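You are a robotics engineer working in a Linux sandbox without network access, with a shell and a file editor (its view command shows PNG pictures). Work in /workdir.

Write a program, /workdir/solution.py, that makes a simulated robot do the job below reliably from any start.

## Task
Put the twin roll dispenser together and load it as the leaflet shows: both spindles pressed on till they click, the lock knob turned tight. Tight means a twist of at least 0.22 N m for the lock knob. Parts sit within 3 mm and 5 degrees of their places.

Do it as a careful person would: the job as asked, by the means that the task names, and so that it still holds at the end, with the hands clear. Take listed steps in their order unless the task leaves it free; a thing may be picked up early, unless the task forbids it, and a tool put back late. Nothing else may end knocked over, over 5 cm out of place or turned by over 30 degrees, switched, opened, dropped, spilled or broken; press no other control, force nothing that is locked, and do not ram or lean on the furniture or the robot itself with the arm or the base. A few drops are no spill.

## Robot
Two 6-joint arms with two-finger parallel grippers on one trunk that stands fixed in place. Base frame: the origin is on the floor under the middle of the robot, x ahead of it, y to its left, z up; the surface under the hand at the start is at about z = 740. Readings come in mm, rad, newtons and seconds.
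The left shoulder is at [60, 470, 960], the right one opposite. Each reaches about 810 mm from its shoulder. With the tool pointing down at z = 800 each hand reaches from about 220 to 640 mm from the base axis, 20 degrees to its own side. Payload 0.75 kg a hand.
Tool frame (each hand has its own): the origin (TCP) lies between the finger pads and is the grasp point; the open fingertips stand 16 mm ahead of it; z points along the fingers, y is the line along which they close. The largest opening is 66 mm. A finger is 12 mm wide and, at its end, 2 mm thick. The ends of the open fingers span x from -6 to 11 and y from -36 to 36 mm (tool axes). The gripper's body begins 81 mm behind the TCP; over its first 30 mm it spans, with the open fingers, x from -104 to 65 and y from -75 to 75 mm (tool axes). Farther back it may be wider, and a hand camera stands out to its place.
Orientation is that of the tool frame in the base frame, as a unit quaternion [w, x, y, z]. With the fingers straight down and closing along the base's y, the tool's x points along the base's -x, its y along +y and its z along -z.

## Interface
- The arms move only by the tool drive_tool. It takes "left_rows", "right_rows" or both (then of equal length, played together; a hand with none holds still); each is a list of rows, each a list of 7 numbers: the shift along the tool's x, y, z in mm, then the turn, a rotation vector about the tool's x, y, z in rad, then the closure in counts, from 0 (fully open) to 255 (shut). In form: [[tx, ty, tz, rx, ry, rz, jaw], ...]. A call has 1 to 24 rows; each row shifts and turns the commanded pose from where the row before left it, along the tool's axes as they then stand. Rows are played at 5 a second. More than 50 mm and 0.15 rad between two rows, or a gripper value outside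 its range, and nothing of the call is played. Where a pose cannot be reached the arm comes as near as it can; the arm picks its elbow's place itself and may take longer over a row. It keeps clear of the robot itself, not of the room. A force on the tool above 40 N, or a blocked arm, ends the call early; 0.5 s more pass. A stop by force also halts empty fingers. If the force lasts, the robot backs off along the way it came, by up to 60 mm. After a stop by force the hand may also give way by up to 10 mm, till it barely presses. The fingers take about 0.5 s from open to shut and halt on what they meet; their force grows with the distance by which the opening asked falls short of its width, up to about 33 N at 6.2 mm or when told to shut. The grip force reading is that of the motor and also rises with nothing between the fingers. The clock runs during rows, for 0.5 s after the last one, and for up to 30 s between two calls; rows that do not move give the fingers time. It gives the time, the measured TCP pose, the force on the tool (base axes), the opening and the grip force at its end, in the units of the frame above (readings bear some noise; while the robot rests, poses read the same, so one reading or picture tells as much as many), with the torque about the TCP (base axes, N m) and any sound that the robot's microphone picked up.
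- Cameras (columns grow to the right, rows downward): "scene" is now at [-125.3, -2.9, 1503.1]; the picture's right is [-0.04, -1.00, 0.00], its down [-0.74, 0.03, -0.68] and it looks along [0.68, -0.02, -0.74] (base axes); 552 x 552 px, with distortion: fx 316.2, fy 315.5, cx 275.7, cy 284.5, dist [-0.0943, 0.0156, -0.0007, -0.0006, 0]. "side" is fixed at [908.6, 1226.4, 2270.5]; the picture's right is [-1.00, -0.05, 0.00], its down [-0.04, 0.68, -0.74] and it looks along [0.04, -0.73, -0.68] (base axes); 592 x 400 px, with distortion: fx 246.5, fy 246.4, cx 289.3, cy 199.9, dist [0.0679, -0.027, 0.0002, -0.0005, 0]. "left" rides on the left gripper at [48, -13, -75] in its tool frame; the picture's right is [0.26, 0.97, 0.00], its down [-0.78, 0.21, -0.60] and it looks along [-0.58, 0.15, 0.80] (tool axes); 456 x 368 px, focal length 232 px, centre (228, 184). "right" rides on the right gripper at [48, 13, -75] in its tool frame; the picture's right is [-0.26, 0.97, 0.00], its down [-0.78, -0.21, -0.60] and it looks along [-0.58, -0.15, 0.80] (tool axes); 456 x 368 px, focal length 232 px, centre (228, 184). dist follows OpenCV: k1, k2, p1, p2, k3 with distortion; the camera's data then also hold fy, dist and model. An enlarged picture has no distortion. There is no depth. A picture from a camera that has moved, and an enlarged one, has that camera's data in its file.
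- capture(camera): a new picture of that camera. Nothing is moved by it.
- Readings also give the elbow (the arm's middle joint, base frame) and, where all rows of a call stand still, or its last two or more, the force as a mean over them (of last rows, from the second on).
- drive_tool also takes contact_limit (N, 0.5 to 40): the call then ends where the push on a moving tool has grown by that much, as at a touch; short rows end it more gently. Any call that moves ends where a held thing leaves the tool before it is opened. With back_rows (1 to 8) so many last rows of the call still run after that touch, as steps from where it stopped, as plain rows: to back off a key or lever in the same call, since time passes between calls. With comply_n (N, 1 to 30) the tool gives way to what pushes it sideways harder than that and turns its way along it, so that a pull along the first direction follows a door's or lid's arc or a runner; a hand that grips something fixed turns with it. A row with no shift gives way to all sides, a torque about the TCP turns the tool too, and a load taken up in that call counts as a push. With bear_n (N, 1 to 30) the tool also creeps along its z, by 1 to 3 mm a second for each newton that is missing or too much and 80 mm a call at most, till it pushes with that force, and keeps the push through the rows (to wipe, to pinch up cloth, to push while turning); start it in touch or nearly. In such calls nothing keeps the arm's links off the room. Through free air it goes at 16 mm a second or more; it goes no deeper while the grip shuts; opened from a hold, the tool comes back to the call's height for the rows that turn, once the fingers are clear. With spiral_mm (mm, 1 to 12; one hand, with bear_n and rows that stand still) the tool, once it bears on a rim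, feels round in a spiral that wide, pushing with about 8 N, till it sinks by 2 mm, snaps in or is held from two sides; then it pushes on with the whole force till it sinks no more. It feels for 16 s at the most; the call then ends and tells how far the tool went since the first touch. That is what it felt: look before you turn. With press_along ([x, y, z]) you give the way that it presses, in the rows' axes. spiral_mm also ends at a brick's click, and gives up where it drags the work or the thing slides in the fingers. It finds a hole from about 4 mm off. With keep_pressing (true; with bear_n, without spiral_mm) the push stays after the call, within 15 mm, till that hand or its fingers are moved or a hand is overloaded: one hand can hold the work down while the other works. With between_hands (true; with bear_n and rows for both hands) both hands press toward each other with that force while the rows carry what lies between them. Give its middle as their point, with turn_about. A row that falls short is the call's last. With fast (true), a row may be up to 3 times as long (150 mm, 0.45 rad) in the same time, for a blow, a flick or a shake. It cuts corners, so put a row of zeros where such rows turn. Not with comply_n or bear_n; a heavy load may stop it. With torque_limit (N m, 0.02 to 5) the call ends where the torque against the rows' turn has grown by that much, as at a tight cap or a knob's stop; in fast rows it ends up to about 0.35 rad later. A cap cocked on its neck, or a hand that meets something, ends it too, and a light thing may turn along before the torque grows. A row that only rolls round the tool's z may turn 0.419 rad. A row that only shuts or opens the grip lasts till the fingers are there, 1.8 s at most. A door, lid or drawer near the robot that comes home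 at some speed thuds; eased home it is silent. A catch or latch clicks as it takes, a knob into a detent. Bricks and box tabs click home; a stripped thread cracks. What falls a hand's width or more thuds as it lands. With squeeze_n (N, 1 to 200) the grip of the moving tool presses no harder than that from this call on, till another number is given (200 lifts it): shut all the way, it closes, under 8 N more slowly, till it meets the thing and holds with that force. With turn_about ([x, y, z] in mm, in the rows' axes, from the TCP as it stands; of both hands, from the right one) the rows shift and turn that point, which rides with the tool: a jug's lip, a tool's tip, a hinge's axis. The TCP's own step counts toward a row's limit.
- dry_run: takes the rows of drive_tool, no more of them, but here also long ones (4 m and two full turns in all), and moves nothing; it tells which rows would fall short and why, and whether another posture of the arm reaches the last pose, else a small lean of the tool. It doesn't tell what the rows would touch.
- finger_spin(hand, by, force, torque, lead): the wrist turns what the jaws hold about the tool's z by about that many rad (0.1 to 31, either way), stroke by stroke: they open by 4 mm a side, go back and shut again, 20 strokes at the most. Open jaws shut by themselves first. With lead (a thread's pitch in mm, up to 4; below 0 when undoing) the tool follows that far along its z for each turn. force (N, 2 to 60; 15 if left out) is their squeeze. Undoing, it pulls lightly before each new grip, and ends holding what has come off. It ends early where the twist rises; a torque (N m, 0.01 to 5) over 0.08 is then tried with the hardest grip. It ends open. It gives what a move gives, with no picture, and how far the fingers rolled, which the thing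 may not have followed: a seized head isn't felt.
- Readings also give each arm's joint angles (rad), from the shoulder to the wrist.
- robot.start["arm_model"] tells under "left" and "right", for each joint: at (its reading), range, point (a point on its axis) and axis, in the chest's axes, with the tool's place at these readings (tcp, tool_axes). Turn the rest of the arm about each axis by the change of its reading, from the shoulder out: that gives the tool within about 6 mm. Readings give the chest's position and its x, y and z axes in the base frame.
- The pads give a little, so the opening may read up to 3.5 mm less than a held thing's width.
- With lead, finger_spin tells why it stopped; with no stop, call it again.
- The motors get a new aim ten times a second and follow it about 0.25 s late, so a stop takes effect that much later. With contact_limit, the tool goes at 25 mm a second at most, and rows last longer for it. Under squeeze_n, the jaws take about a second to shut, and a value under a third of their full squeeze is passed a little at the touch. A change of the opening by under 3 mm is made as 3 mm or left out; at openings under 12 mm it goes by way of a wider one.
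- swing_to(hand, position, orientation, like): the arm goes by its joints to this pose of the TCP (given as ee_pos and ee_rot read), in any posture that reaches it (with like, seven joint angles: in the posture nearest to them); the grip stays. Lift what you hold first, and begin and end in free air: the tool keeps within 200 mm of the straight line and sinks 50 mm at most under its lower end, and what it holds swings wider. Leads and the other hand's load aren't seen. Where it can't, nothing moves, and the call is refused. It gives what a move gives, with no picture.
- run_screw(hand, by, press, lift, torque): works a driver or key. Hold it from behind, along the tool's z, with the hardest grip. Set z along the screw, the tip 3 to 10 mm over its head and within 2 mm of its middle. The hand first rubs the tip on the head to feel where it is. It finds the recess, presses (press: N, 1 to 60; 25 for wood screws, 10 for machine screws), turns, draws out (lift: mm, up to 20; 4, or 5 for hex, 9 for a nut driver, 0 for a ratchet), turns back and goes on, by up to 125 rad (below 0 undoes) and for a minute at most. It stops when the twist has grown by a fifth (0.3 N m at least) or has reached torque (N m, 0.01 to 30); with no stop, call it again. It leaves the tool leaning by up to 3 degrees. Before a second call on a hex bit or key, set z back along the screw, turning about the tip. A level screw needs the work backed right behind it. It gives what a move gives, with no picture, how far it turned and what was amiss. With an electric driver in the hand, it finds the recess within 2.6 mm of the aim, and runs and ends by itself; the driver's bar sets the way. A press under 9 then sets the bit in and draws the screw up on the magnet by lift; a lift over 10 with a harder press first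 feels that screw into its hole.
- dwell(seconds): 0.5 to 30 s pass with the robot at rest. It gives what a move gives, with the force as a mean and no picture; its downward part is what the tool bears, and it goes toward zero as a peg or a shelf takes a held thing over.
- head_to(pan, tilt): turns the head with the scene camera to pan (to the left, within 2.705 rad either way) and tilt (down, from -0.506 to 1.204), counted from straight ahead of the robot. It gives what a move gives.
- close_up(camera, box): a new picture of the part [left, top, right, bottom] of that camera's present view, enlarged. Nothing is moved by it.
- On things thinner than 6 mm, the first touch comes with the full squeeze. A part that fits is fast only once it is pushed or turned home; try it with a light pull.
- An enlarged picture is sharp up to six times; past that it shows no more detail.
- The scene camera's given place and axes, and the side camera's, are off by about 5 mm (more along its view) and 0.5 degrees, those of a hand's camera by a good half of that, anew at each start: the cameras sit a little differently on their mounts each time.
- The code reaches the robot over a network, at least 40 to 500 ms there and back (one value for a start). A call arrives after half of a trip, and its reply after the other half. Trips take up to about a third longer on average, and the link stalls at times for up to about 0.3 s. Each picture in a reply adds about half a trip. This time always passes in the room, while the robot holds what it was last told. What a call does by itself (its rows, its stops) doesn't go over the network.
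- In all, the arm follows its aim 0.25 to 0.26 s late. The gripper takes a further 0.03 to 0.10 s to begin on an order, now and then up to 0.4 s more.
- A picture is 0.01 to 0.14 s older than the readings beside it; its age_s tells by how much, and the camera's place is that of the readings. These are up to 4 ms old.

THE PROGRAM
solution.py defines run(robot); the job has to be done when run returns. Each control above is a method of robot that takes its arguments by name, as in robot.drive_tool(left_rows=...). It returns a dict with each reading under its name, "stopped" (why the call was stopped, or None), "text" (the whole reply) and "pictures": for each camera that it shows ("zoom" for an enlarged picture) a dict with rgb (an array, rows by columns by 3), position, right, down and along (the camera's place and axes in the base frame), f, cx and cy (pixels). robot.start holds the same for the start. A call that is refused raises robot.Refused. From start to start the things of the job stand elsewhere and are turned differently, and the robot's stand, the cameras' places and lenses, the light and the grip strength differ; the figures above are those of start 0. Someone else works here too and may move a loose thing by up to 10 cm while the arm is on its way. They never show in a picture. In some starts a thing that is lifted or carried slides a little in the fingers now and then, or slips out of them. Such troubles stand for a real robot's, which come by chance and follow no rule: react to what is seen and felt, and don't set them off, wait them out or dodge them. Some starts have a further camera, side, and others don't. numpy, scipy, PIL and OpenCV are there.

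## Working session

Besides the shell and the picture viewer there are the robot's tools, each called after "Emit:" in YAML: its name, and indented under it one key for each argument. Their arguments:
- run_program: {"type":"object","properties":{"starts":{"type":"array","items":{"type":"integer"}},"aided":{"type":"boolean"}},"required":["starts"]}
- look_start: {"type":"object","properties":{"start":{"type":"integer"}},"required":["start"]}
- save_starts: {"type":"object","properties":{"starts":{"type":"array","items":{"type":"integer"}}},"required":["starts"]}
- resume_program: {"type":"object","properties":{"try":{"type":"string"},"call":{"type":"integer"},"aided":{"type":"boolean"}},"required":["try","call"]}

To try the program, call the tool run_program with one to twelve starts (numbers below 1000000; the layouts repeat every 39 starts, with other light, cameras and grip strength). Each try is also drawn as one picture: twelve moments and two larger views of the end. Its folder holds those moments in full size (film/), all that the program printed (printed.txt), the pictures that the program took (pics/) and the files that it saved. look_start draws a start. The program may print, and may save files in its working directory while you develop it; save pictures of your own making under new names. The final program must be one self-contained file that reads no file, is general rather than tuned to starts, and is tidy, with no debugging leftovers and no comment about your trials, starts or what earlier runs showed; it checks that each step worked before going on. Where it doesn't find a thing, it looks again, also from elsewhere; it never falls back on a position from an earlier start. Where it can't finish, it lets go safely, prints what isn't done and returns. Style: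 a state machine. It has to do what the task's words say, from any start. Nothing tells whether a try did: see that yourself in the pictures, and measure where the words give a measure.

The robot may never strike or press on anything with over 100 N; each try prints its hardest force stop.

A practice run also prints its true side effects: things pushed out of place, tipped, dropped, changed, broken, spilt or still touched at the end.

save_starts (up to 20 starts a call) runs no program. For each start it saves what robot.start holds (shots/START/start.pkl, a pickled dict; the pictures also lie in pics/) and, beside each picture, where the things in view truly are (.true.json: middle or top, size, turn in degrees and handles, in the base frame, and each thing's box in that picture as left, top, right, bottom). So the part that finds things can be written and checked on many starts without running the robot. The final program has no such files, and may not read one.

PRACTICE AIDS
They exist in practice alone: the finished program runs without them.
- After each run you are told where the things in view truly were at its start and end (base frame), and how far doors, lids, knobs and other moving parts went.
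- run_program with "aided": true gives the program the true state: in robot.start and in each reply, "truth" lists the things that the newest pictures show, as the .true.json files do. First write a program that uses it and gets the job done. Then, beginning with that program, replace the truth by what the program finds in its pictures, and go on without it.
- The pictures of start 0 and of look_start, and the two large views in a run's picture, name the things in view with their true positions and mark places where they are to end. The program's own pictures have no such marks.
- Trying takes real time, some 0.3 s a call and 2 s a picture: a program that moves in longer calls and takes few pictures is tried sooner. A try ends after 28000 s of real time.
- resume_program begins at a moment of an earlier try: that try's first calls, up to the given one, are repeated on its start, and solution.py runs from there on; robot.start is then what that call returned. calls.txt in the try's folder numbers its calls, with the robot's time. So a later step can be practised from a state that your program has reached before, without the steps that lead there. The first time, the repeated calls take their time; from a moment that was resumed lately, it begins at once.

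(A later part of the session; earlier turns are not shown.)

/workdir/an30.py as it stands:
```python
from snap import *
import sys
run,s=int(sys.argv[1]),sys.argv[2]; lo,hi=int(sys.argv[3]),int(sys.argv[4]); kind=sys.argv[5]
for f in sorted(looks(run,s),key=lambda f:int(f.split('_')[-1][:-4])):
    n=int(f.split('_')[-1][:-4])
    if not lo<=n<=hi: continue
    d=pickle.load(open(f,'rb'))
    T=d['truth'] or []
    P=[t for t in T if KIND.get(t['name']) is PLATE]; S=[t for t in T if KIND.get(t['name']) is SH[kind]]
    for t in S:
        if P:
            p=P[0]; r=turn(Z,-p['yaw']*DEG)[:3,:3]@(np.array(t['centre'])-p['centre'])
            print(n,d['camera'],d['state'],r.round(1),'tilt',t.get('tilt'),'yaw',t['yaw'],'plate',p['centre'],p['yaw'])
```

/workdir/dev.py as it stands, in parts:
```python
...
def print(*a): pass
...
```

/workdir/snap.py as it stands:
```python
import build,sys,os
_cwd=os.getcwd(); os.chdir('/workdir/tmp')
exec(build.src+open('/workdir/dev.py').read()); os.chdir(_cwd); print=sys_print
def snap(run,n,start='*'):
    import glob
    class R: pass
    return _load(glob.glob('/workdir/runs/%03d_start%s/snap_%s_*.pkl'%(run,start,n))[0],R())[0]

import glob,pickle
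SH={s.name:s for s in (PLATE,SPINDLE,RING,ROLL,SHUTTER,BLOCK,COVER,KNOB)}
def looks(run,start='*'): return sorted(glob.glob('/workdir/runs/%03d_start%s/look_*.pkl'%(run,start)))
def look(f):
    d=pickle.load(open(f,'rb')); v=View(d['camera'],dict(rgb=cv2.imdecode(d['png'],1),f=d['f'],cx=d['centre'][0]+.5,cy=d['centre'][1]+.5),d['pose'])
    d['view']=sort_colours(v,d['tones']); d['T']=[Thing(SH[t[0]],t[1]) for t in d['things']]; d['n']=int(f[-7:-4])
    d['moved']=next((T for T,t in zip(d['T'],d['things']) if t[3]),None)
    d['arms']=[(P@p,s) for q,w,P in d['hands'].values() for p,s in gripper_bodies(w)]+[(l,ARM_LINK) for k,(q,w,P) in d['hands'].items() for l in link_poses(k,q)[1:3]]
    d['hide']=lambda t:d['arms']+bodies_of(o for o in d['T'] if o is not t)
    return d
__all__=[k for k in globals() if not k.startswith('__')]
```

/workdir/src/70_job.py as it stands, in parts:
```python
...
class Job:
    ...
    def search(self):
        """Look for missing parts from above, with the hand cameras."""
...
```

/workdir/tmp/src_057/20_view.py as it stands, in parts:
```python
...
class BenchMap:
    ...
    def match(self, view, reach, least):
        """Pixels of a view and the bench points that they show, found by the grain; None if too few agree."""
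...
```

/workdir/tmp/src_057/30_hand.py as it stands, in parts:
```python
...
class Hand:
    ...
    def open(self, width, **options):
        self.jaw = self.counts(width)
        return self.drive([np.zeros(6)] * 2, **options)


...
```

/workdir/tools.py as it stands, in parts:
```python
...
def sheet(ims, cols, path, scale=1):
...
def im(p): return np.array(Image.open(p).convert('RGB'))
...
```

Emit:
run_program:
  starts: [55,63,48,41,100,101,102,103,104,105,106,107]
  aided: true

```text
start 55: the program ran to its end; ended at 749 s after 406 calls; force stops 0; side effects: none; picture: runs/058_start55/film.png
truly, at the start (base frame, mm): back plate middle [573.0, -250.0, 811.0], turned 77.0 degrees; dispenser cover middle [522.0, -609.0, 805.0], turned 7.0 degrees; shutter middle [396.0, -404.0, 793.0], turned -79.0 degrees; brake ring middle [490.0, -62.0, 745.0], turned -87.0 degrees; pink toilet roll middle [461.0, 257.0, 789.0], turned -145.0 degrees; brake ring middle [363.0, 123.0, 745.0], turned 57.0 degrees; pink toilet roll middle [656.0, 274.0, 789.0], turned 12.0 degrees; lock knob middle [289.0, -591.0, 751.0], turned 150.0 degrees; roll spindle middle [473.0, 34.0, 758.0], turned -22.0 degrees; roll spindle middle [333.0, 237.0, 758.0], turned -112.0 degrees; slotted block middle [396.0, -404.0, 754.0], turned -79.0 degrees
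truly, at the end (base frame, mm): back plate middle [462.0, -310.0, 811.0], turned 127.0 degrees; dispenser cover middle [522.0, -609.0, 805.0], turned 7.0 degrees; shutter middle [483.0, -236.0, 789.0], turned 127.0 degrees; brake ring middle [490.0, -62.0, 745.0], turned -87.0 degrees; pink toilet roll middle [461.0, 257.0, 789.0], turned -145.0 degrees; brake ring middle [363.0, 123.0, 745.0], turned 57.0 degrees; pink toilet roll middle [656.0, 274.0, 789.0], turned 12.0 degrees; lock knob middle [289.0, -591.0, 751.0], turned 150.0 degrees; roll spindle middle [473.0, 34.0, 758.0], turned -22.0 degrees; roll spindle middle [333.0, 237.0, 758.0], turned -112.0 degrees; slotted block middle [390.0, -409.0, 754.0], turned -76.0 degrees
end 406 calls 749s sim 585s real seated 1

start 63: the program ran to its end; ended at 957 s after 448 calls; force stops 0; side effects: none; picture: runs/058_start63/film.png
truly, at the start (base frame, mm): back plate middle [524.0, -126.0, 811.0], turned -86.0 degrees; dispenser cover middle [552.0, -465.0, 805.0], turned 70.0 degrees; shutter middle [318.0, -263.0, 793.0], turned -75.0 degrees; brake ring middle [281.0, 150.0, 745.0], turned 35.0 degrees; pink toilet roll middle [534.0, 94.0, 789.0], turned -79.0 degrees; brake ring middle [358.0, 54.0, 745.0], turned 71.0 degrees; pink toilet roll middle [392.0, 354.0, 789.0], turned -36.0 degrees; lock knob middle [385.0, -400.0, 751.0], turned -27.0 degrees; roll spindle middle [374.0, 177.0, 758.0], turned 82.0 degrees; roll spindle middle [640.0, 394.0, 758.0], turned 100.0 degrees; slotted block middle [318.0, -263.0, 754.0], turned -75.0 degrees
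truly, at the end (base frame, mm): back plate middle [527.0, -109.0, 811.0], turned -88.0 degrees; dispenser cover middle [552.0, -465.0, 805.0], turned 70.0 degrees; shutter middle [468.0, -157.0, 789.0], turned 92.0 degrees; brake ring middle [281.0, 150.0, 745.0], turned 35.0 degrees; pink toilet roll middle [534.0, 94.0, 789.0], turned -79.0 degrees; brake ring middle [358.0, 54.0, 745.0], turned 71.0 degrees; pink toilet roll middle [392.0, 354.0, 789.0], turned -36.0 degrees; lock knob middle [385.0, -400.0, 751.0], turned -27.0 degrees; roll spindle middle [374.0, 177.0, 758.0], turned 82.0 degrees; roll spindle middle [640.0, 394.0, 758.0], turned 100.0 degrees
TROUBLE the shutter does not stand in its slot
end 448 calls 957s sim 694s real seated 1

start 48: the program ran to its end; ended at 570 s after 305 calls; force stops 0; side effects: none; picture: runs/058_start48/film.png
truly, at the start (base frame, mm): back plate middle [583.0, -27.0, 811.0], turned 105.0 degrees; dispenser cover middle [556.0, -342.0, 805.0], turned -93.0 degrees; shutter middle [417.0, -237.0, 793.0], turned -99.0 degrees; brake ring middle [359.0, 72.0, 745.0], turned -32.0 degrees; pink toilet roll middle [494.0, 230.0, 789.0], turned 84.0 degrees; brake ring middle [575.0, 467.0, 745.0], turned 85.0 degrees; pink toilet roll middle [679.0, 294.0, 789.0], turned 160.0 degrees; lock knob middle [330.0, -229.0, 751.0], turned -162.0 degrees; roll spindle middle [414.0, -96.0, 758.0], turned -61.0 degrees; roll spindle middle [374.0, 319.0, 758.0], turned -71.0 degrees; slotted block middle [417.0, -237.0, 754.0], turned -99.0 degrees
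truly, at the end (base frame, mm): back plate middle [477.0, -564.0, 811.0], turned 165.0 degrees; dispenser cover middle [556.0, -342.0, 805.0], turned -93.0 degrees; shutter middle [440.0, -491.0, 788.0], turned 166.0 degrees; brake ring middle [359.0, 72.0, 745.0], turned -32.0 degrees; pink toilet roll middle [494.0, 230.0, 789.0], turned 84.0 degrees; brake ring middle [575.0, 467.0, 745.0], turned 85.0 degrees; pink toilet roll middle [679.0, 294.0, 789.0], turned 160.0 degrees; lock knob middle [330.0, -229.0, 751.0], turned -162.0 degrees; roll spindle middle [414.0, -96.0, 758.0], turned -61.0 degrees; roll spindle middle [374.0, 319.0, 758.0], turned -71.0 degrees
TROUBLE the right hand was stopped: stopped in row 7 (right hand): the held thing left the tool; the commanded pose is now the measured one
TROUBLE the shutter does not sit in its place
end 305 calls 568s sim 473s real seated 0

start 41: the program ran to its end; ended at 832 s after 463 calls; force stops 0; side effects: none; picture: runs/058_start41/film.png
truly, at the start (base frame, mm): back plate middle [574.0, -114.0, 811.0], turned -108.0 degrees; dispenser cover middle [618.0, -429.0, 805.0], turned -51.0 degrees; shutter middle [352.0, -260.0, 793.0], turned -109.0 degrees; brake ring middle [453.0, 163.0, 745.0], turned 73.0 degrees; pink toilet roll middle [572.0, 126.0, 789.0], turned -157.0 degrees; brake ring middle [467.0, 371.0, 745.0], turned -163.0 degrees; pink toilet roll middle [598.0, 417.0, 789.0], turned 132.0 degrees; lock knob middle [358.0, -359.0, 751.0], turned 51.0 degrees; roll spindle middle [412.0, 49.0, 758.0], turned 57.0 degrees; roll spindle middle [343.0, -73.0, 758.0], turned 109.0 degrees; slotted block middle [352.0, -260.0, 754.0], turned -109.0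 degrees
truly, at the end (base frame, mm): back plate middle [550.0, -135.0, 811.0], turned -108.0 degrees; dispenser cover middle [702.0, -406.0, 805.0], turned -51.0 degrees; shutter middle [478.0, -159.0, 789.0], turned -108.0 degrees; brake ring middle [453.0, 163.0, 745.0], turned 73.0 degrees; pink toilet roll middle [572.0, 126.0, 789.0], turned -157.0 degrees; brake ring middle [467.0, 371.0, 745.0], turned -163.0 degrees; pink toilet roll middle [598.0, 417.0, 789.0], turned 132.0 degrees; lock knob middle [358.0, -359.0, 751.0], turned 51.0 degrees; roll spindle middle [412.0, 49.0, 758.0], turned 57.0 degrees; roll spindle middle [343.0, -73.0, 758.0], turned 109.0 degrees
TROUBLE the shutter does not sit in its place
end 463 calls 832s sim 635s real seated 1

start 100: the program ran to its end; ended at 83 s after 58 calls; force stops 0; side effects: none; picture: runs/058_start100/film.png
truly, at the start (base frame, mm): back plate middle [569.0, -138.0, 811.0], turned 87.0 degrees; dispenser cover middle [575.0, -592.0, 805.0], turned 117.0 degrees; shutter middle [374.0, -367.0, 793.0], turned -118.0 degrees; brake ring middle [433.0, 158.0, 745.0], turned -82.0 degrees; pink toilet roll middle [620.0, 107.0, 789.0], turned -85.0 degrees; brake ring middle [463.0, 58.0, 745.0], turned -131.0 degrees; pink toilet roll middle [627.0, 270.0, 789.0], turned 47.0 degrees; lock knob middle [588.0, -310.0, 751.0], turned -104.0 degrees; roll spindle middle [375.0, -198.0, 758.0], turned 62.0 degrees; roll spindle middle [350.0, -92.0, 758.0], turned -30.0 degrees; slotted block middle [374.0, -367.0, 754.0], turned -118.0 degrees
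truly, at the end (base frame, mm): back plate middle [569.0, -138.0, 811.0], turned 87.0 degrees; dispenser cover middle [575.0, -592.0, 805.0], turned 117.0 degrees; shutter middle [374.0, -367.0, 793.0], turned -118.0 degrees; brake ring middle [433.0, 158.0, 745.0], turned -82.0 degrees; pink toilet roll middle [620.0, 107.0, 789.0], turned -85.0 degrees; brake ring middle [463.0, 58.0, 745.0], turned -131.0 degrees; pink toilet roll middle [627.0, 270.0, 789.0], turned 47.0 degrees; lock knob middle [588.0, -310.0, 751.0], turned -104.0 degrees; roll spindle middle [375.0, -198.0, 758.0], turned 62.0 degrees; roll spindle middle [350.0, -92.0, 758.0], turned -30.0 degrees; slotted block middle [374.0, -367.0, 754.0], turned -118.0 degrees
end 58 calls 81s sim 116s real seated 0

start 101: the program ran to its end; ended at 864 s after 435 calls; force stops 0; side effects: none; picture: runs/058_start101/film.png
truly, at the start (base frame, mm): back plate middle [527.0, -20.0, 811.0], turned 177.0 degrees; dispenser cover middle [525.0, -262.0, 805.0], turned 119.0 degrees; shutter middle [331.0, -174.0, 793.0], turned -79.0 degrees; brake ring middle [466.0, 115.0, 745.0], turned 83.0 degrees; pink toilet roll middle [505.0, 226.0, 789.0], turned 166.0 degrees; brake ring middle [389.0, 271.0, 745.0], turned -110.0 degrees; pink toilet roll middle [577.0, 373.0, 789.0], turned 156.0 degrees; lock knob middle [330.0, -361.0, 751.0], turned -180.0 degrees; roll spindle middle [364.0, 164.0, 758.0], turned -151.0 degrees; roll spindle middle [311.0, 7.0, 758.0], turned 161.0 degrees; slotted block middle [331.0, -174.0, 754.0], turned -79.0 degrees
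truly, at the end (base frame, mm): back plate middle [541.0, -517.0, 811.0], turned -179.0 degrees; dispenser cover middle [525.0, -262.0, 805.0], turned 119.0 degrees; shutter middle [494.0, -457.0, 789.0], turned 1.0 degrees; brake ring middle [466.0, 115.0, 745.0], turned 83.0 degrees; pink toilet roll middle [505.0, 226.0, 789.0], turned 166.0 degrees; brake ring middle [389.0, 271.0, 745.0], turned -110.0 degrees; pink toilet roll middle [577.0, 373.0, 789.0], turned 156.0 degrees; lock knob middle [330.0, -361.0, 751.0], turned -180.0 degrees; roll spindle middle [364.0, 164.0, 758.0], turned -151.0 degrees; roll spindle middle [311.0, 7.0, 758.0], turned 161.0 degrees
TROUBLE the shutter does not stand in its slot
end 435 calls 863s sim 646s real seated 1

start 102: the program ran to its end; ended at 830 s after 484 calls; force stops 0; side effects: none; picture: runs/058_start102/film.png
truly, at the start (base frame, mm): back plate middle [524.0, -126.0, 811.0], turned -86.0 degrees; dispenser cover middle [552.0, -465.0, 805.0], turned 70.0 degrees; shutter middle [318.0, -263.0, 793.0], turned -75.0 degrees; brake ring middle [281.0, 150.0, 745.0], turned 35.0 degrees; pink toilet roll middle [534.0, 94.0, 789.0], turned -79.0 degrees; brake ring middle [358.0, 54.0, 745.0], turned 71.0 degrees; pink toilet roll middle [392.0, 354.0, 789.0], turned -36.0 degrees; lock knob middle [385.0, -400.0, 751.0], turned -27.0 degrees; roll spindle middle [374.0, 177.0, 758.0], turned 82.0 degrees; roll spindle middle [640.0, 394.0, 758.0], turned 100.0 degrees; slotted block middle [318.0, -263.0, 754.0], turned -75.0 degrees
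truly, at the end (base frame, mm): back plate middle [481.0, -144.0, 811.0], turned -85.0 degrees; dispenser cover middle [552.0, -465.0, 805.0], turned 70.0 degrees; shutter middle [423.0, -194.0, 789.0], turned 94.0 degrees; brake ring middle [281.0, 150.0, 745.0], turned 35.0 degrees; pink toilet roll middle [534.0, 94.0, 789.0], turned -79.0 degrees; brake ring middle [358.0, 54.0, 745.0], turned 71.0 degrees; pink toilet roll middle [392.0, 354.0, 789.0], turned -36.0 degrees; lock knob middle [385.0, -400.0, 751.0], turned -27.0 degrees; roll spindle middle [374.0, 177.0, 758.0], turned 82.0 degrees; roll spindle middle [640.0, 394.0, 758.0], turned 100.0 degrees
TROUBLE the shutter does not stand in its slot
TROUBLE the shutter does not stand in its slot
TROUBLE the shutter does not stand in its slot
end 484 calls 830s sim 671s real seated 1

start 103: the program ran to its end; ended at 1383 s after 593 calls; force stops 0; side effects: none; picture: runs/058_start103/film.png
truly, at the start (base frame, mm): back plate middle [371.0, -175.0, 811.0], turned 7.0 degrees; dispenser cover middle [552.0, -532.0, 805.0], turned 106.0 degrees; shutter middle [333.0, -370.0, 793.0], turned -120.0 degrees; brake ring middle [505.0, -5.0, 745.0], turned -119.0 degrees; pink toilet roll middle [359.0, 143.0, 789.0], turned -79.0 degrees; brake ring middle [228.0, 22.0, 745.0], turned 138.0 degrees; pink toilet roll middle [645.0, 301.0, 789.0], turned -26.0 degrees; lock knob middle [271.0, -489.0, 751.0], turned 88.0 degrees; roll spindle middle [335.0, 18.0, 758.0], turned -41.0 degrees; roll spindle middle [505.0, 271.0, 758.0], turned 23.0 degrees; slotted block middle [333.0, -370.0, 754.0], turned -120.0 degrees; dispenser leaflet middle [720.0, -72.0, 873.0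], turned -106.0 degrees
truly, at the end (base frame, mm): back plate middle [320.0, -160.0, 811.0], turned 8.0 degrees; dispenser cover middle [552.0, -532.0, 805.0], turned 106.0 degrees; shutter middle [368.0, -203.0, 758.0], turned -176.0 degrees; brake ring middle [505.0, -5.0, 745.0], turned -119.0 degrees; pink toilet roll middle [359.0, 143.0, 789.0], turned -79.0 degrees; brake ring middle [228.0, 22.0, 745.0], turned 138.0 degrees; pink toilet roll middle [645.0, 301.0, 789.0], turned -26.0 degrees; lock knob middle [271.0, -489.0, 751.0], turned 88.0 degrees; roll spindle middle [335.0, 18.0, 758.0], turned -41.0 degrees; roll spindle middle [505.0, 271.0, 758.0], turned 23.0 degrees; slotted block middle [332.0, -369.0, 754.0], turned -120.0 degrees
TROUBLE the shutter does not show
TROUBLE the shutter does not show
TROUBLE the shutter does not show
TROUBLE the shutter does not show
end 593 calls 1381s sim 878s real seated 0

start 104: the program ran to its end; ended at 638 s after 391 calls; force stops 0; side effects: none; picture: runs/058_start104/film.png
truly, at the start (base frame, mm): back plate middle [442.0, -33.0, 811.0], turned -176.0 degrees; dispenser cover middle [567.0, -362.0, 805.0], turned -22.0 degrees; shutter middle [294.0, -207.0, 793.0], turned -76.0 degrees; brake ring middle [371.0, 420.0, 745.0], turned 135.0 degrees; pink toilet roll middle [503.0, 170.0, 789.0], turned 25.0 degrees; brake ring middle [288.0, 188.0, 745.0], turned -45.0 degrees; pink toilet roll middle [549.0, 493.0, 789.0], turned -44.0 degrees; lock knob middle [278.0, -389.0, 751.0], turned 134.0 degrees; roll spindle middle [374.0, 167.0, 758.0], turned -111.0 degrees; roll spindle middle [662.0, 283.0, 758.0], turned -10.0 degrees; slotted block middle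 [294.0, -207.0, 754.0], turned -76.0 degrees; dispenser leaflet middle [770.0, -13.0, 873.0], turned -87.0 degrees
truly, at the end (base frame, mm): back plate middle [444.0, -102.0, 811.0], turned -173.0 degrees; dispenser cover middle [567.0, -362.0, 805.0], turned -22.0 degrees; shutter middle [398.0, -45.0, 760.0], turned -1.0 degrees; brake ring middle [371.0, 420.0, 745.0], turned 135.0 degrees; pink toilet roll middle [503.0, 170.0, 789.0], turned 25.0 degrees; brake ring middle [288.0, 188.0, 745.0], turned -45.0 degrees; pink toilet roll middle [549.0, 493.0, 789.0], turned -44.0 degrees; lock knob middle [278.0, -389.0, 751.0], turned 134.0 degrees; roll spindle middle [374.0, 167.0, 758.0], turned -111.0 degrees; roll spindle middle [662.0, 283.0, 758.0], turned -10.0 degrees
TROUBLE the shutter does not sit in its place
TROUBLE the shutter does not sit in its place
end 391 calls 637s sim 540s real seated 0

start 105: the program ran to its end; ended at 288 s after 173 calls; force stops 0; side effects: none; picture: runs/058_start105/film.png
truly, at the start (base frame, mm): back plate middle [459.0, -49.0, 811.0], turned -107.0 degrees; dispenser cover middle [649.0, -397.0, 805.0], turned -167.0 degrees; shutter middle [434.0, -288.0, 793.0], turned -69.0 degrees; brake ring middle [384.0, 374.0, 745.0], turned 25.0 degrees; pink toilet roll middle [476.0, 184.0, 789.0], turned -172.0 degrees; brake ring middle [619.0, 199.0, 745.0], turned 174.0 degrees; pink toilet roll middle [610.0, 357.0, 789.0], turned -30.0 degrees; lock knob middle [301.0, -391.0, 751.0], turned 178.0 degrees; roll spindle middle [289.0, -5.0, 758.0], turned -130.0 degrees; roll spindle middle [276.0, 143.0, 758.0], turned -125.0 degrees; slotted block middle [434.0, -288.0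, 754.0], turned -69.0 degrees
truly, at the end (base frame, mm): back plate middle [461.0, -45.0, 811.0], turned -108.0 degrees; dispenser cover middle [649.0, -397.0, 805.0], turned -167.0 degrees; shutter middle [390.0, -70.0, 789.0], turned -108.0 degrees; brake ring middle [384.0, 374.0, 745.0], turned 25.0 degrees; pink toilet roll middle [476.0, 184.0, 789.0], turned -172.0 degrees; brake ring middle [619.0, 199.0, 745.0], turned 174.0 degrees; pink toilet roll middle [610.0, 357.0, 789.0], turned -30.0 degrees; lock knob middle [301.0, -391.0, 751.0], turned 178.0 degrees; roll spindle middle [289.0, -5.0, 758.0], turned -130.0 degrees; roll spindle middle [276.0, 143.0, 758.0], turned -125.0 degrees
TROUBLE the shutter does not sit in its place
TROUBLE the shutter does not sit in its place
end 173 calls 287s sim 269s real seated 0

start 106: the program ran to its end; ended at 786 s after 438 calls; force stops 0; side effects: none; picture: runs/058_start106/film.png
truly, at the start (base frame, mm): back plate middle [478.0, -28.0, 811.0], turned 166.0 degrees; dispenser cover middle [479.0, -290.0, 805.0], turned -95.0 degrees; shutter middle [311.0, -246.0, 793.0], turned -91.0 degrees; brake ring middle [310.0, 151.0, 745.0], turned -152.0 degrees; pink toilet roll middle [514.0, 186.0, 789.0], turned -77.0 degrees; brake ring middle [283.0, 443.0, 745.0], turned 98.0 degrees; pink toilet roll middle [683.0, 378.0, 789.0], turned 112.0 degrees; lock knob middle [632.0, -239.0, 751.0], turned -101.0 degrees; roll spindle middle [518.0, 320.0, 758.0], turned -33.0 degrees; roll spindle middle [369.0, 338.0, 758.0], turned -173.0 degrees; slotted block middle [311.0, -246.0, 754.0], turned -91.0 degrees
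truly, at the end (base frame, mm): back plate middle [455.0, -552.0, 811.0], turned 167.0 degrees; dispenser cover middle [479.0, -290.0, 805.0], turned -95.0 degrees; shutter middle [424.0, -482.0, 789.0], turned 167.0 degrees; brake ring middle [310.0, 151.0, 745.0], turned -152.0 degrees; pink toilet roll middle [514.0, 186.0, 789.0], turned -77.0 degrees; brake ring middle [283.0, 443.0, 745.0], turned 98.0 degrees; pink toilet roll middle [683.0, 378.0, 789.0], turned 112.0 degrees; lock knob middle [632.0, -239.0, 751.0], turned -101.0 degrees; roll spindle middle [518.0, 320.0, 758.0], turned -33.0 degrees; roll spindle middle [369.0, 338.0, 758.0], turned -173.0 degrees
end 438 calls 786s sim 619s real seated 1

start 107: the program ran to its end; ended at 1018 s after 490 calls; force stops 0; side effects: none; picture: runs/058_start107/film.png
truly, at the start (base frame, mm): back plate middle [515.0, -49.0, 811.0], turned 89.0 degrees; dispenser cover middle [588.0, -405.0, 805.0], turned -15.0 degrees; shutter middle [388.0, -337.0, 793.0], turned -107.0 degrees; brake ring middle [331.0, 55.0, 745.0], turned 132.0 degrees; pink toilet roll middle [512.0, 214.0, 789.0], turned 20.0 degrees; brake ring middle [287.0, 356.0, 745.0], turned 105.0 degrees; pink toilet roll middle [649.0, 403.0, 789.0], turned -22.0 degrees; lock knob middle [425.0, -237.0, 751.0], turned 146.0 degrees; roll spindle middle [437.0, 387.0, 758.0], turned 125.0 degrees; roll spindle middle [309.0, 183.0, 758.0], turned -112.0 degrees; slotted block middle [388.0, -337.0, 754.0], turned -107.0 degrees
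truly, at the end (base frame, mm): back plate middle [400.0, -83.0, 811.0], turned 6.0 degrees; dispenser cover middle [588.0, -405.0, 805.0], turned -15.0 degrees; shutter middle [452.0, -139.0, 789.0], turned 6.0 degrees; brake ring middle [331.0, 55.0, 745.0], turned 132.0 degrees; pink toilet roll middle [512.0, 214.0, 789.0], turned 20.0 degrees; brake ring middle [287.0, 356.0, 745.0], turned 105.0 degrees; pink toilet roll middle [649.0, 403.0, 789.0], turned -22.0 degrees; lock knob middle [425.0, -237.0, 751.0], turned 146.0 degrees; roll spindle middle [437.0, 387.0, 758.0], turned 125.0 degrees; roll spindle middle [309.0, 183.0, 758.0], turned -112.0 degrees
TROUBLE the shutter does not stand in its slot
TROUBLE the shutter does not find its slot
end 490 calls 1018s sim 741s real seated 1
```

```bash
cd /workdir && cat > an38.py <<'E'
import sys,glob,re
for f in sorted(glob.glob('runs/%03d_start*/trace.txt'%int(sys.argv[1]))):
    k=f.split('start')[1].split('/')[0]; line=''; st=''; n=0; print('==',k)
    for l in open(f):
        l=re.sub(r'\s+',' ',l.strip()); m=re.match(r'(\d+) \d+s (\w+)',l)
        if m:
            st=m[2]
            if st=='slot_in': line+=' #%s '%m[1]
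        elif l.startswith('INJ'): line+=' inj'+str([round(float(x)) for x in re.findall(r'-?\d+\.\d*',l)]).replace(' ','')
        elif st=='slot_in' and re.match(r'\d+ p',l): line+='.'
        elif l.startswith(('slot_in rel','confirm_slot rel')): line+=' z%s'%re.search(r'\[ ?(\S+) (\S+) (\S+?) ?\]',l)[3]
        elif l.startswith('TROUBLE'): line+=' <%s>'%l[12:45].replace('shutter does ','')
        elif l.startswith('Trace') or 'Error' in l: line+=' '+l[:150]
        elif l.startswith('RESULT'):
            r=[float(x) for x in re.findall(r'-?\d+\.?\d*',l)]; ok=abs(r[1]-46)<2.5 and abs(r[3]+22)<1.5 and r[4]<4
            print(line,'OK' if ok else 'BAD '+l); line=''
    if line: print(line[:300])
E
python3 an38.py 58; tail -12 runs/058_start100/trace.txt | cut -c1-160
```

```text
== 100
 ValueError: need at least one array to concatenate
== 101
 #104 ...... z-0. z0.1 OK
 inj[-1,2,0] #147 ...... z-0.8 z-0.1 OK
 inj[0,2,-1] #190 ...... z-0. z1.1 OK
 inj[-1,-2,-1] #236 ............ z2.7 <not stand in its slo> z8.2 #268 ........ z-0.1 z-0. OK
 inj[-3,3,0] #316 ...... z-1.7 z-0.4 OK
 inj[0,-1,1] #364 ......... z0. z-0.1 OK
 inj[1,2,1] #410 ....... z0.8 z1.8 OK
== 102
 #74 ...... z-0.8 z-0.9 OK
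 inj[-3,1,0] #128 ....... z9.7 <not stand in its slo> z11.2 #154 .......... z0.4 z-0.2 OK
 inj[-1,-1,-1] #206 ...... z-1.1 z-0.1 OK
 inj[2,2,0] #254 ......... z0.3 z-1.7 OK
 inj[-1,1,0] #306 ....... z-0.6 z-0.6 OK
 inj[3,-3,0] #355 ......... z0.9 <not stand in its slo> z5.4 #379 ...... z-1.6 z-1.4 OK
 inj[-3,0,0] #431 ......... z8.9 <not stand in its slo> z12.4 #456 ........ z-1.3 z-1.4 OK
== 103
 #78 ......... z1.3 z0.1 OK
 <shutter is no longer where it was> inj[-2,-1,0] #140 ....... z4.1 z2.8 <not sit in its place> #198 .......... z1.2 z-0.9 OK
 inj[3,-1,-1] #247 ......... z2.8 z-1. OK
 inj[1,2,0] #294 ........ z1.7 z-0.5 OK
 <shutter is no longer where it was> inj[4,-1,0] #352 ....... z-1.8 z-1.6 <not sit in its place> <not show> <not show> <not show> <not show> <not show> KeyError: Shape(name='slotted block', solids=[<<run_path>.Solid object at 0x7fbcfdb65160>], holes=[], period=3.141592653589793, mass=0.03, rests=(ar
== 104
 #83 ......... z-0.1 z1.3 OK
 inj[1,0,1] #125 .......... z1. z0.6 OK
 inj[2,1,0] #172 ....... z3.5 z2.6 OK
 inj[2,1,-1] #214 ........ z3.5 z2.8 OK
 inj[2,-1,0] #255 ........ z2.1 z1.2 OK
 inj[2,3,0] #310 ........ z2.5 z2.8 <not sit in its place> #366 ...... z-1.7 z-0.5 <not sit in its place> KeyError: Shape(name='slotted block', solids=[<<run_path>.Solid object at 0x7f375fc35160>], holes=[], period=3.141592653589793, mass=0.03, rests=(arra
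== 105
 #77 .......... z0.1 z0. <not sit in its place> #137 ......... z-0.2 z0.3 <not sit in its place> KeyError: Shape(name='slotted block', solids=[<<run_path>.Solid object at 0x7f5088ae1160>], holes=[], period=3.141592653589793, mass=0.03, rests=(arra
== 106
 #132 ....... z0.9 z1.1 OK
 inj[-1,1,0] #179 ....... z-1.3 z-1. OK
 inj[3,3,1] #226 ........ z1.7 z-0.3 OK
 inj[3,-1,-1] #270 .......... z1.1 z-1.8 OK
 inj[1,2,-1] #316 ......... z-0.1 z-2. OK
 inj[-4,0,0] #363 ........ z-2.4 z-0.7 OK
 inj[-2,3,0] #411 ......... z-1.5 z-0.9 OK
== 107
 #107 ....... z1.9 z1.9 OK
 inj[4,2,0] #158 ....... z4.5 z3.7 OK
 inj[-2,3,1] #215 ....... z2.9 z2.7 OK
 inj[2,3,0] #258 ......... z-0.3 z-1.4 OK
 inj[-2,-1,0] #314 ......... z9.7 <not stand in its slo> z12.2 #342 ....... z-0.2 z-0.1 OK
 inj[-2,3,0] #388 ........... <not find its slot> z14.6 #422 ...... z-1.2 z-0.7 OK
 inj[1,-1,-1] #464 ....... z-0.2 z-2.4 OK
== 41
 #80 ....... z-0. z-0.4 OK
 inj[1,-1,0] #133 ....... z1.8 z-0.2 OK
 inj[1,1,0] #179 ........ z-0. z-0.5 OK
 inj[-2,-1,0] #232 ....... z-0.2 z0.8 OK
 inj[3,-2,0] #277 ......... z3.1 z-0.5 OK
 inj[4,2,-1] #331 ....... z4.3 z-0. <not sit in its place> #387 ........ z0.3 z-0.2 OK
 inj[0,2,-1] #434 ......... z0.2 z0.2 OK
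== 48
 #103 ...... z-0.1 z-0.7 OK
 inj[-3,0,0] #149 ........ z-1.6 z-0.3 OK
 inj[-3,-1,0] #197 ........ z-2.1 z0.2 OK
 inj[1,1,1] #248 ....... z1. z0.4 OK
 <right hand was stopped: stopped i> <not sit in its place> KeyError: Shape(name='slotted block', solids=[<<run_path>.Solid object at 0x7f83a322d160>], holes=[], period=3.141592653589793, mass=0.03, rests=(arra
== 55
 #99 ....... z-0.2 z0.5 OK
 inj[1,-2,0] #148 ...... z-0.1 z-0.3 OK
 inj[-2,0,1] #190 ...... z-1.7 z-0.4 OK
 inj[1,0,1] #238 ......... z0.6 z-1. OK
 inj[-3,0,0] #290 ....... z-2.9 z0. OK
 inj[1,0,-1] #334 ......... z0.3 z-0.4 OK
 inj[-1,-1,0] #382 ...... z-1.9 z-0.3 OK
== 63
 #86 ............ z0.2 z-0.4 OK
 inj[-2,1,-1] #137 ....... z-0.3 z-1.1 OK
 inj[1,-3,-1] #189 ........ z1.3 z0.4 OK
 inj[-2,-1,0] #238 ...... z-1.6 z-0.5 OK
 inj[2,1,-1] #291 ......... z2.2 z-0.9 OK
 inj[2,0,0] #340 .......... z0.8 z-0.1 OK
 inj[-1,1,0] #392 ......... z11.1 <not stand in its slo> z11.7 #421 ....... z-0.5 z-0.7 OK
    move = self.shifting_plate(remoteness(self.bench, self.empty, self.plate.pose) - hurdle, movable)
  File "solution.py", line 1771, in shifting_plate
    if all(clearings := [self.clearing(part, move.goal) for part in blockers]):
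                         ~~~~~~~~~~~~~^^^^^^^^^^^^^^^^^
  File "solution.py", line 1747, in clearing
    moves = planner.to_stopover(self.seats(part.shape), station)
  File "solution.py", line 1576, in to_stopover
    goals = station @ np.concatenate([seat.goals() for seat in seats])
                      ~~~~~~~~~~~~~~^^^^^^^^^^^^^^^^^^^^^^^^^^^^^^^^^^
ValueError: need at least one array to concatenate

end 58 calls 81s sim 116s real seated 0
```

```bash
cd /workdir && t(){ awk -v a=$2 -v b=$3 '/^[0-9]+ [0-9]+s /{on=($1>=a&&$1<=b)} on' runs/058_start$1/trace.txt | sed 's/  */ /g' | cut -c1-110; }; echo 105; t 105 86 110 | head -32; python3 an30.py 58 105 80 175 shutter | grep -v align | cut -c1-70; for s in "103 145 165" "103 355 380" "104 315 335" "104 370 392" "41 335 360"; do echo $s; python3 an30.py 58 $s shutter | grep -v "align\|left\|search" | cut -c1-70; done
```

```text
105
87 129s confirm_slot
 fit back plate ['r', 's'] 0.91 [1.15 3.69 0. ] [ 0. 0. -0.57]
 fit shutter ['r', 's'] 0.94 [-0.04 -0.34 -0.1 ] [-0.5 0.21 0.12]
 confirm_slot rel [ 0.7 -0. 0. ] [0.1 0.2 0.6] F [4.26, 5.65, 12.45] w 2.90
89 129s release
 90 p0 to 0 rel [ 0.5 -0.2 0.2] [0. 0.3 0.6] F [3.49, 5.1, 6.44] w 2.90
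91 133s survey
99 147s check
 fit back plate ['s'] 0.92 [0. 0.07 0. ] [ 0. 0. -0.05]
 fit shutter ['s', 'r'] None [0.13 0.61 0.27] [ 0.24 -0.05 -0. ]
 fit shutter ['s', 'r'] None [0.03 0.06 0.35] [ 0.01 -0. 0. ]
 fit shutter ['s', 'r'] None [ 0. -0.17 3. ] [-0.14 0. 0.01]
 fit shutter ['s', 'r'] None [0.13 0.58 0.34] [ 0.35 -0.08 -0. ]
 fit shutter ['s', 'r'] 0.31 [0.14 0.11 8.48] [ 0.03 -0.11 0.01]
 fit shutter ['s', 'r'] None [-0.02 -0.05 -0.82] [-0.03 0.02 0. ]
 fit shutter ['s', 'r'] 0.45 [0.14 0.47 2.07] [ 0.35 -0.1 0. ]
 fit shutter ['s', 'r'] 0.34 [ 0.02 0.1 -0.93] [ 0.14 -0.01 -0. ]
 fit shutter ['s', 'r'] None [-0.15 -0.03 -8.48] [ 0.02 0.13 -0.02]
TROUBLE the shutter does not sit in its place
108 178s recover
110 180s survey
 fit shutter ['s'] 0.67 [-1.98 0.63 -1.89] [ 0.14 2.5 -0.57]
88 right confirm_slot [ 46.  -60.8 -22. ] tilt 1 yaw -107.0 plate [460
89 scene confirm_slot [ 46.  -60.8 -22. ] tilt 1 yaw -107.0 plate [460
100 scene check [ 46.3 -61.7 -22. ] tilt 0 yaw -107.0 plate [460.0, -4
104 right check [ 46.3 -61.7 -22. ] tilt 0 yaw -107.0 plate [460.0, -4
118 right approach [ 46.3 -61.7 -22. ] tilt 0 yaw -107.0 plate [460.0,
119 scene approach [ 46.3 -61.7 -22. ] tilt 0 yaw -107.0 plate [460.0,
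147 right confirm_slot [ 45.1 -61.1 -22. ] tilt 1 yaw -108.0 plate [46
148 scene confirm_slot [ 45.1 -61.1 -22. ] tilt 1 yaw -108.0 plate [46
159 scene check [ 45.7 -59.8 -22. ] tilt 2 yaw -108.0 plate [461.0, -4
163 right check [ 45.7 -59.8 -22. ] tilt 2 yaw -108.0 plate [461.0, -4
103 145 165
148 right confirm_slot [ 40.8 -61.4 -11. ] tilt 6 yaw 7.0 plate [310.0
149 scene confirm_slot [ 40.8 -61.4 -11. ] tilt 6 yaw 7.0 plate [310.0
159 scene check [ 45.5 -64.  -15. ] tilt 13 yaw 8.0 plate [310.0, -159
162 right check [ 45.5 -64.  -15. ] tilt 13 yaw 8.0 plate [310.0, -159
103 355 380
360 right confirm_slot [ 43.7 -55.6 -19. ] tilt 6 yaw -171.0 plate [32
361 scene confirm_slot [ 43.7 -55.6 -19. ] tilt 6 yaw -171.0 plate [32
371 scene check [ 41.5 -49.3 -53. ] tilt 75 yaw -176.0 plate [320.0, -
374 right check [ 41.5 -49.3 -53. ] tilt 75 yaw -176.0 plate [320.0, -
104 315 335
319 right confirm_slot [ 44.9 -61.  -21. ] tilt 2 yaw 7.0 plate [445.0
320 scene confirm_slot [ 44.9 -61.  -21. ] tilt 2 yaw 7.0 plate [445.0
332 scene check [ 46.1 -59.1 -22. ] tilt 3 yaw 6.0 plate [445.0, -96.0
104 370 392
373 right confirm_slot [ 45.6 -55.  -17. ] tilt 7 yaw 7.0 plate [444.0
374 scene confirm_slot [ 45.6 -55.  -17. ] tilt 7 yaw 7.0 plate [444.0
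385 scene check [ 38.7 -62.2 -51. ] tilt 90 yaw -1.0 plate [444.0, -10
41 335 360
339 right confirm_slot [ 45.9 -61.3 -22. ] tilt 1 yaw -108.0 plate [55
340 scene confirm_slot [ 45.9 -61.3 -22. ] tilt 1 yaw -108.0 plate [55
350 scene check [ 45.5 -63.5 -22. ] tilt 2 yaw -107.0 plate [555.0, -1
354 right check [ 45.5 -63.5 -22. ] tilt 2 yaw -107.0 plate [555.0, -1
```

```bash
cd /workdir && python3 - <<'E'
from tools import *
import glob
fs=['105/v_100_scene','105/v_104_right','41/v_354_right','104/v_332_scene','103/v_360_right','104/v_373_right']
ims=[im('runs/058_start'+f+'.jpg') for f in fs]
sheet([cv2.resize(i,(440,380),interpolation=cv2.INTER_AREA) for i in ims],3,'tmp/a.png')
E
t(){ awk -v a=$2 -v b=$3 '/^[0-9]+ [0-9]+s /{on=($1>=a&&$1<=b)} on' runs/058_start$1/trace.txt | sed 's/  */ /g' | cut -c1-110; }; t 103 340 362; t 104 366 376
```

```text
342 659s transport
343 662s align
 fit back plate ['r', 's'] 0.70 [-0.58 1.59 0. ] [ 0. 0. -0.01]
 fit shutter ['r', 's'] 0.84 [ 0.95 2.12 -5.72] [ 1.78 -2.32 -0.32]
 fit back plate ['r', 's'] 0.68 [0.03 0.04 0. ] [ 0. 0. -0.]
 fit shutter ['r', 's'] 0.81 [-0.68 0.41 -1.06] [0.42 0.09 0.01]
 align rel [-0.6 0. 20.8] [ 0.1 0.2 -0. ] F [-4.93, -3.29, -0.35] w 2.90
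INJ 4 [ 3.87 -1.1 -0.43]
352 672s slot_in
 353 p0 to 22 rel [13.9 -0.3 21.1] [-0.2 -7.8 -0.2] F [5.56, 3.89, -2.22] w 2.90
 354 p0 to 17 rel [14.4 -0.1 16.3] [-0. -8.2 0.1] F [0.95, 0.55, 2.06] w 2.90
 355 p0 to 12 rel [14.6 -0.4 12.5] [-0. -8.2 0.1] F [0.86, 0.15, 5.19] w 2.90
 356 p0 to 13 rel [-2.8 0.9 14. ] [ 0.2 -7.4 -0. ] F [5.07, 4.03, -3.02] w 2.90
 357 p0 to 8 rel [-1.5 2.7 12.2] [ 0.1 0.6 -0. ] F [-5.91, -3.96, 6.11] w 2.90
 358 p0 to 3 rel [1.3 0.6 3.9] [0.1 0.3 0.2] F [1.09, 1.3, 2.14] w 2.90
 359 p0 to -2 rel [ 1.8 -0.4 -1.8] [-0.2 0.2 -0.2] F [1.18, 0.96, 2.83] w 2.90
 slot_in rel [-0.7 0.6 -1.8] [-0.2 0.2 -0.2] F [1.18, 0.96, 2.83] w 2.90
359 688s confirm_slot
 fit back plate ['r', 's'] 0.67 [ 0.46 -2.79 0. ] [ 0. 0. -0.46]
 fit shutter ['r', 's'] 0.87 [0.72 0.11 0.28] [ 0.13 -0.68 -0.04]
 confirm_slot rel [ 1. 3.8 -1.6] [-0.2 -0.5 0.2] F [1.18, 0.96, 2.83] w 2.90
361 688s release
 362 p0 to -2 rel [ 1. 3.8 -1.8] [-0.2 -0.5 0.2] F [-1.09, -0.52, 5.32] w 2.90
366 602s slot_in
 367 p0 to 22 rel [-6.5 -0. 20.8] [0. 8.2 0.4] F [5.04, 8.29, -1.59] w 2.90
 368 p0 to 16 rel [-6.9 0.3 16.8] [0.1 8.2 0.3] F [-0.19, 0.25, 1.61] w 2.90
 369 p0 to 12 rel [-7.6 -0.4 12.6] [0. 8.3 0.4] F [0.78, 1.02, 2.19] w 2.90
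 370 p0 to 13 rel [ 4. 0.3 12.4] [0.2 7.4 0.3] F [4.81, 7.18, -2.8] w 2.90
 371 p0 to 8 rel [4.6 0.7 7.5] [ 0.2 -0.7 0.2] F [-4.67, -7.31, -0.25] w 2.90
 372 p0 to -1 rel [-2. 1.1 -1.7] [ 0.1 0.1 -0.1] F [0.14, 0.24, 1.65] w 2.90
 slot_in rel [ 1.8 1.6 -1.7] [ 0.1 0.1 -0.1] F [0.14, 0.24, 1.65] w 2.90
372 614s confirm_slot
 fit back plate ['r', 's'] 0.87 [-0. 0. 0.] [0. 0. 0.01]
 fit shutter ['r', 's'] 0.97 [1.08 0.44 1.15] [ 0.19 -1.33 0.27]
 confirm_slot rel [-0.4 1.2 -0.5] [0.1 1.4 0.1] F [0.14, 0.24, 1.65] w 2.90
374 614s release
 375 p0 to -0 rel [-0.2 1.8 -1.4] [0.1 1.3 0.1] F [-0.8, -1.25, 1.34] w 2.90
376 618s survey
```

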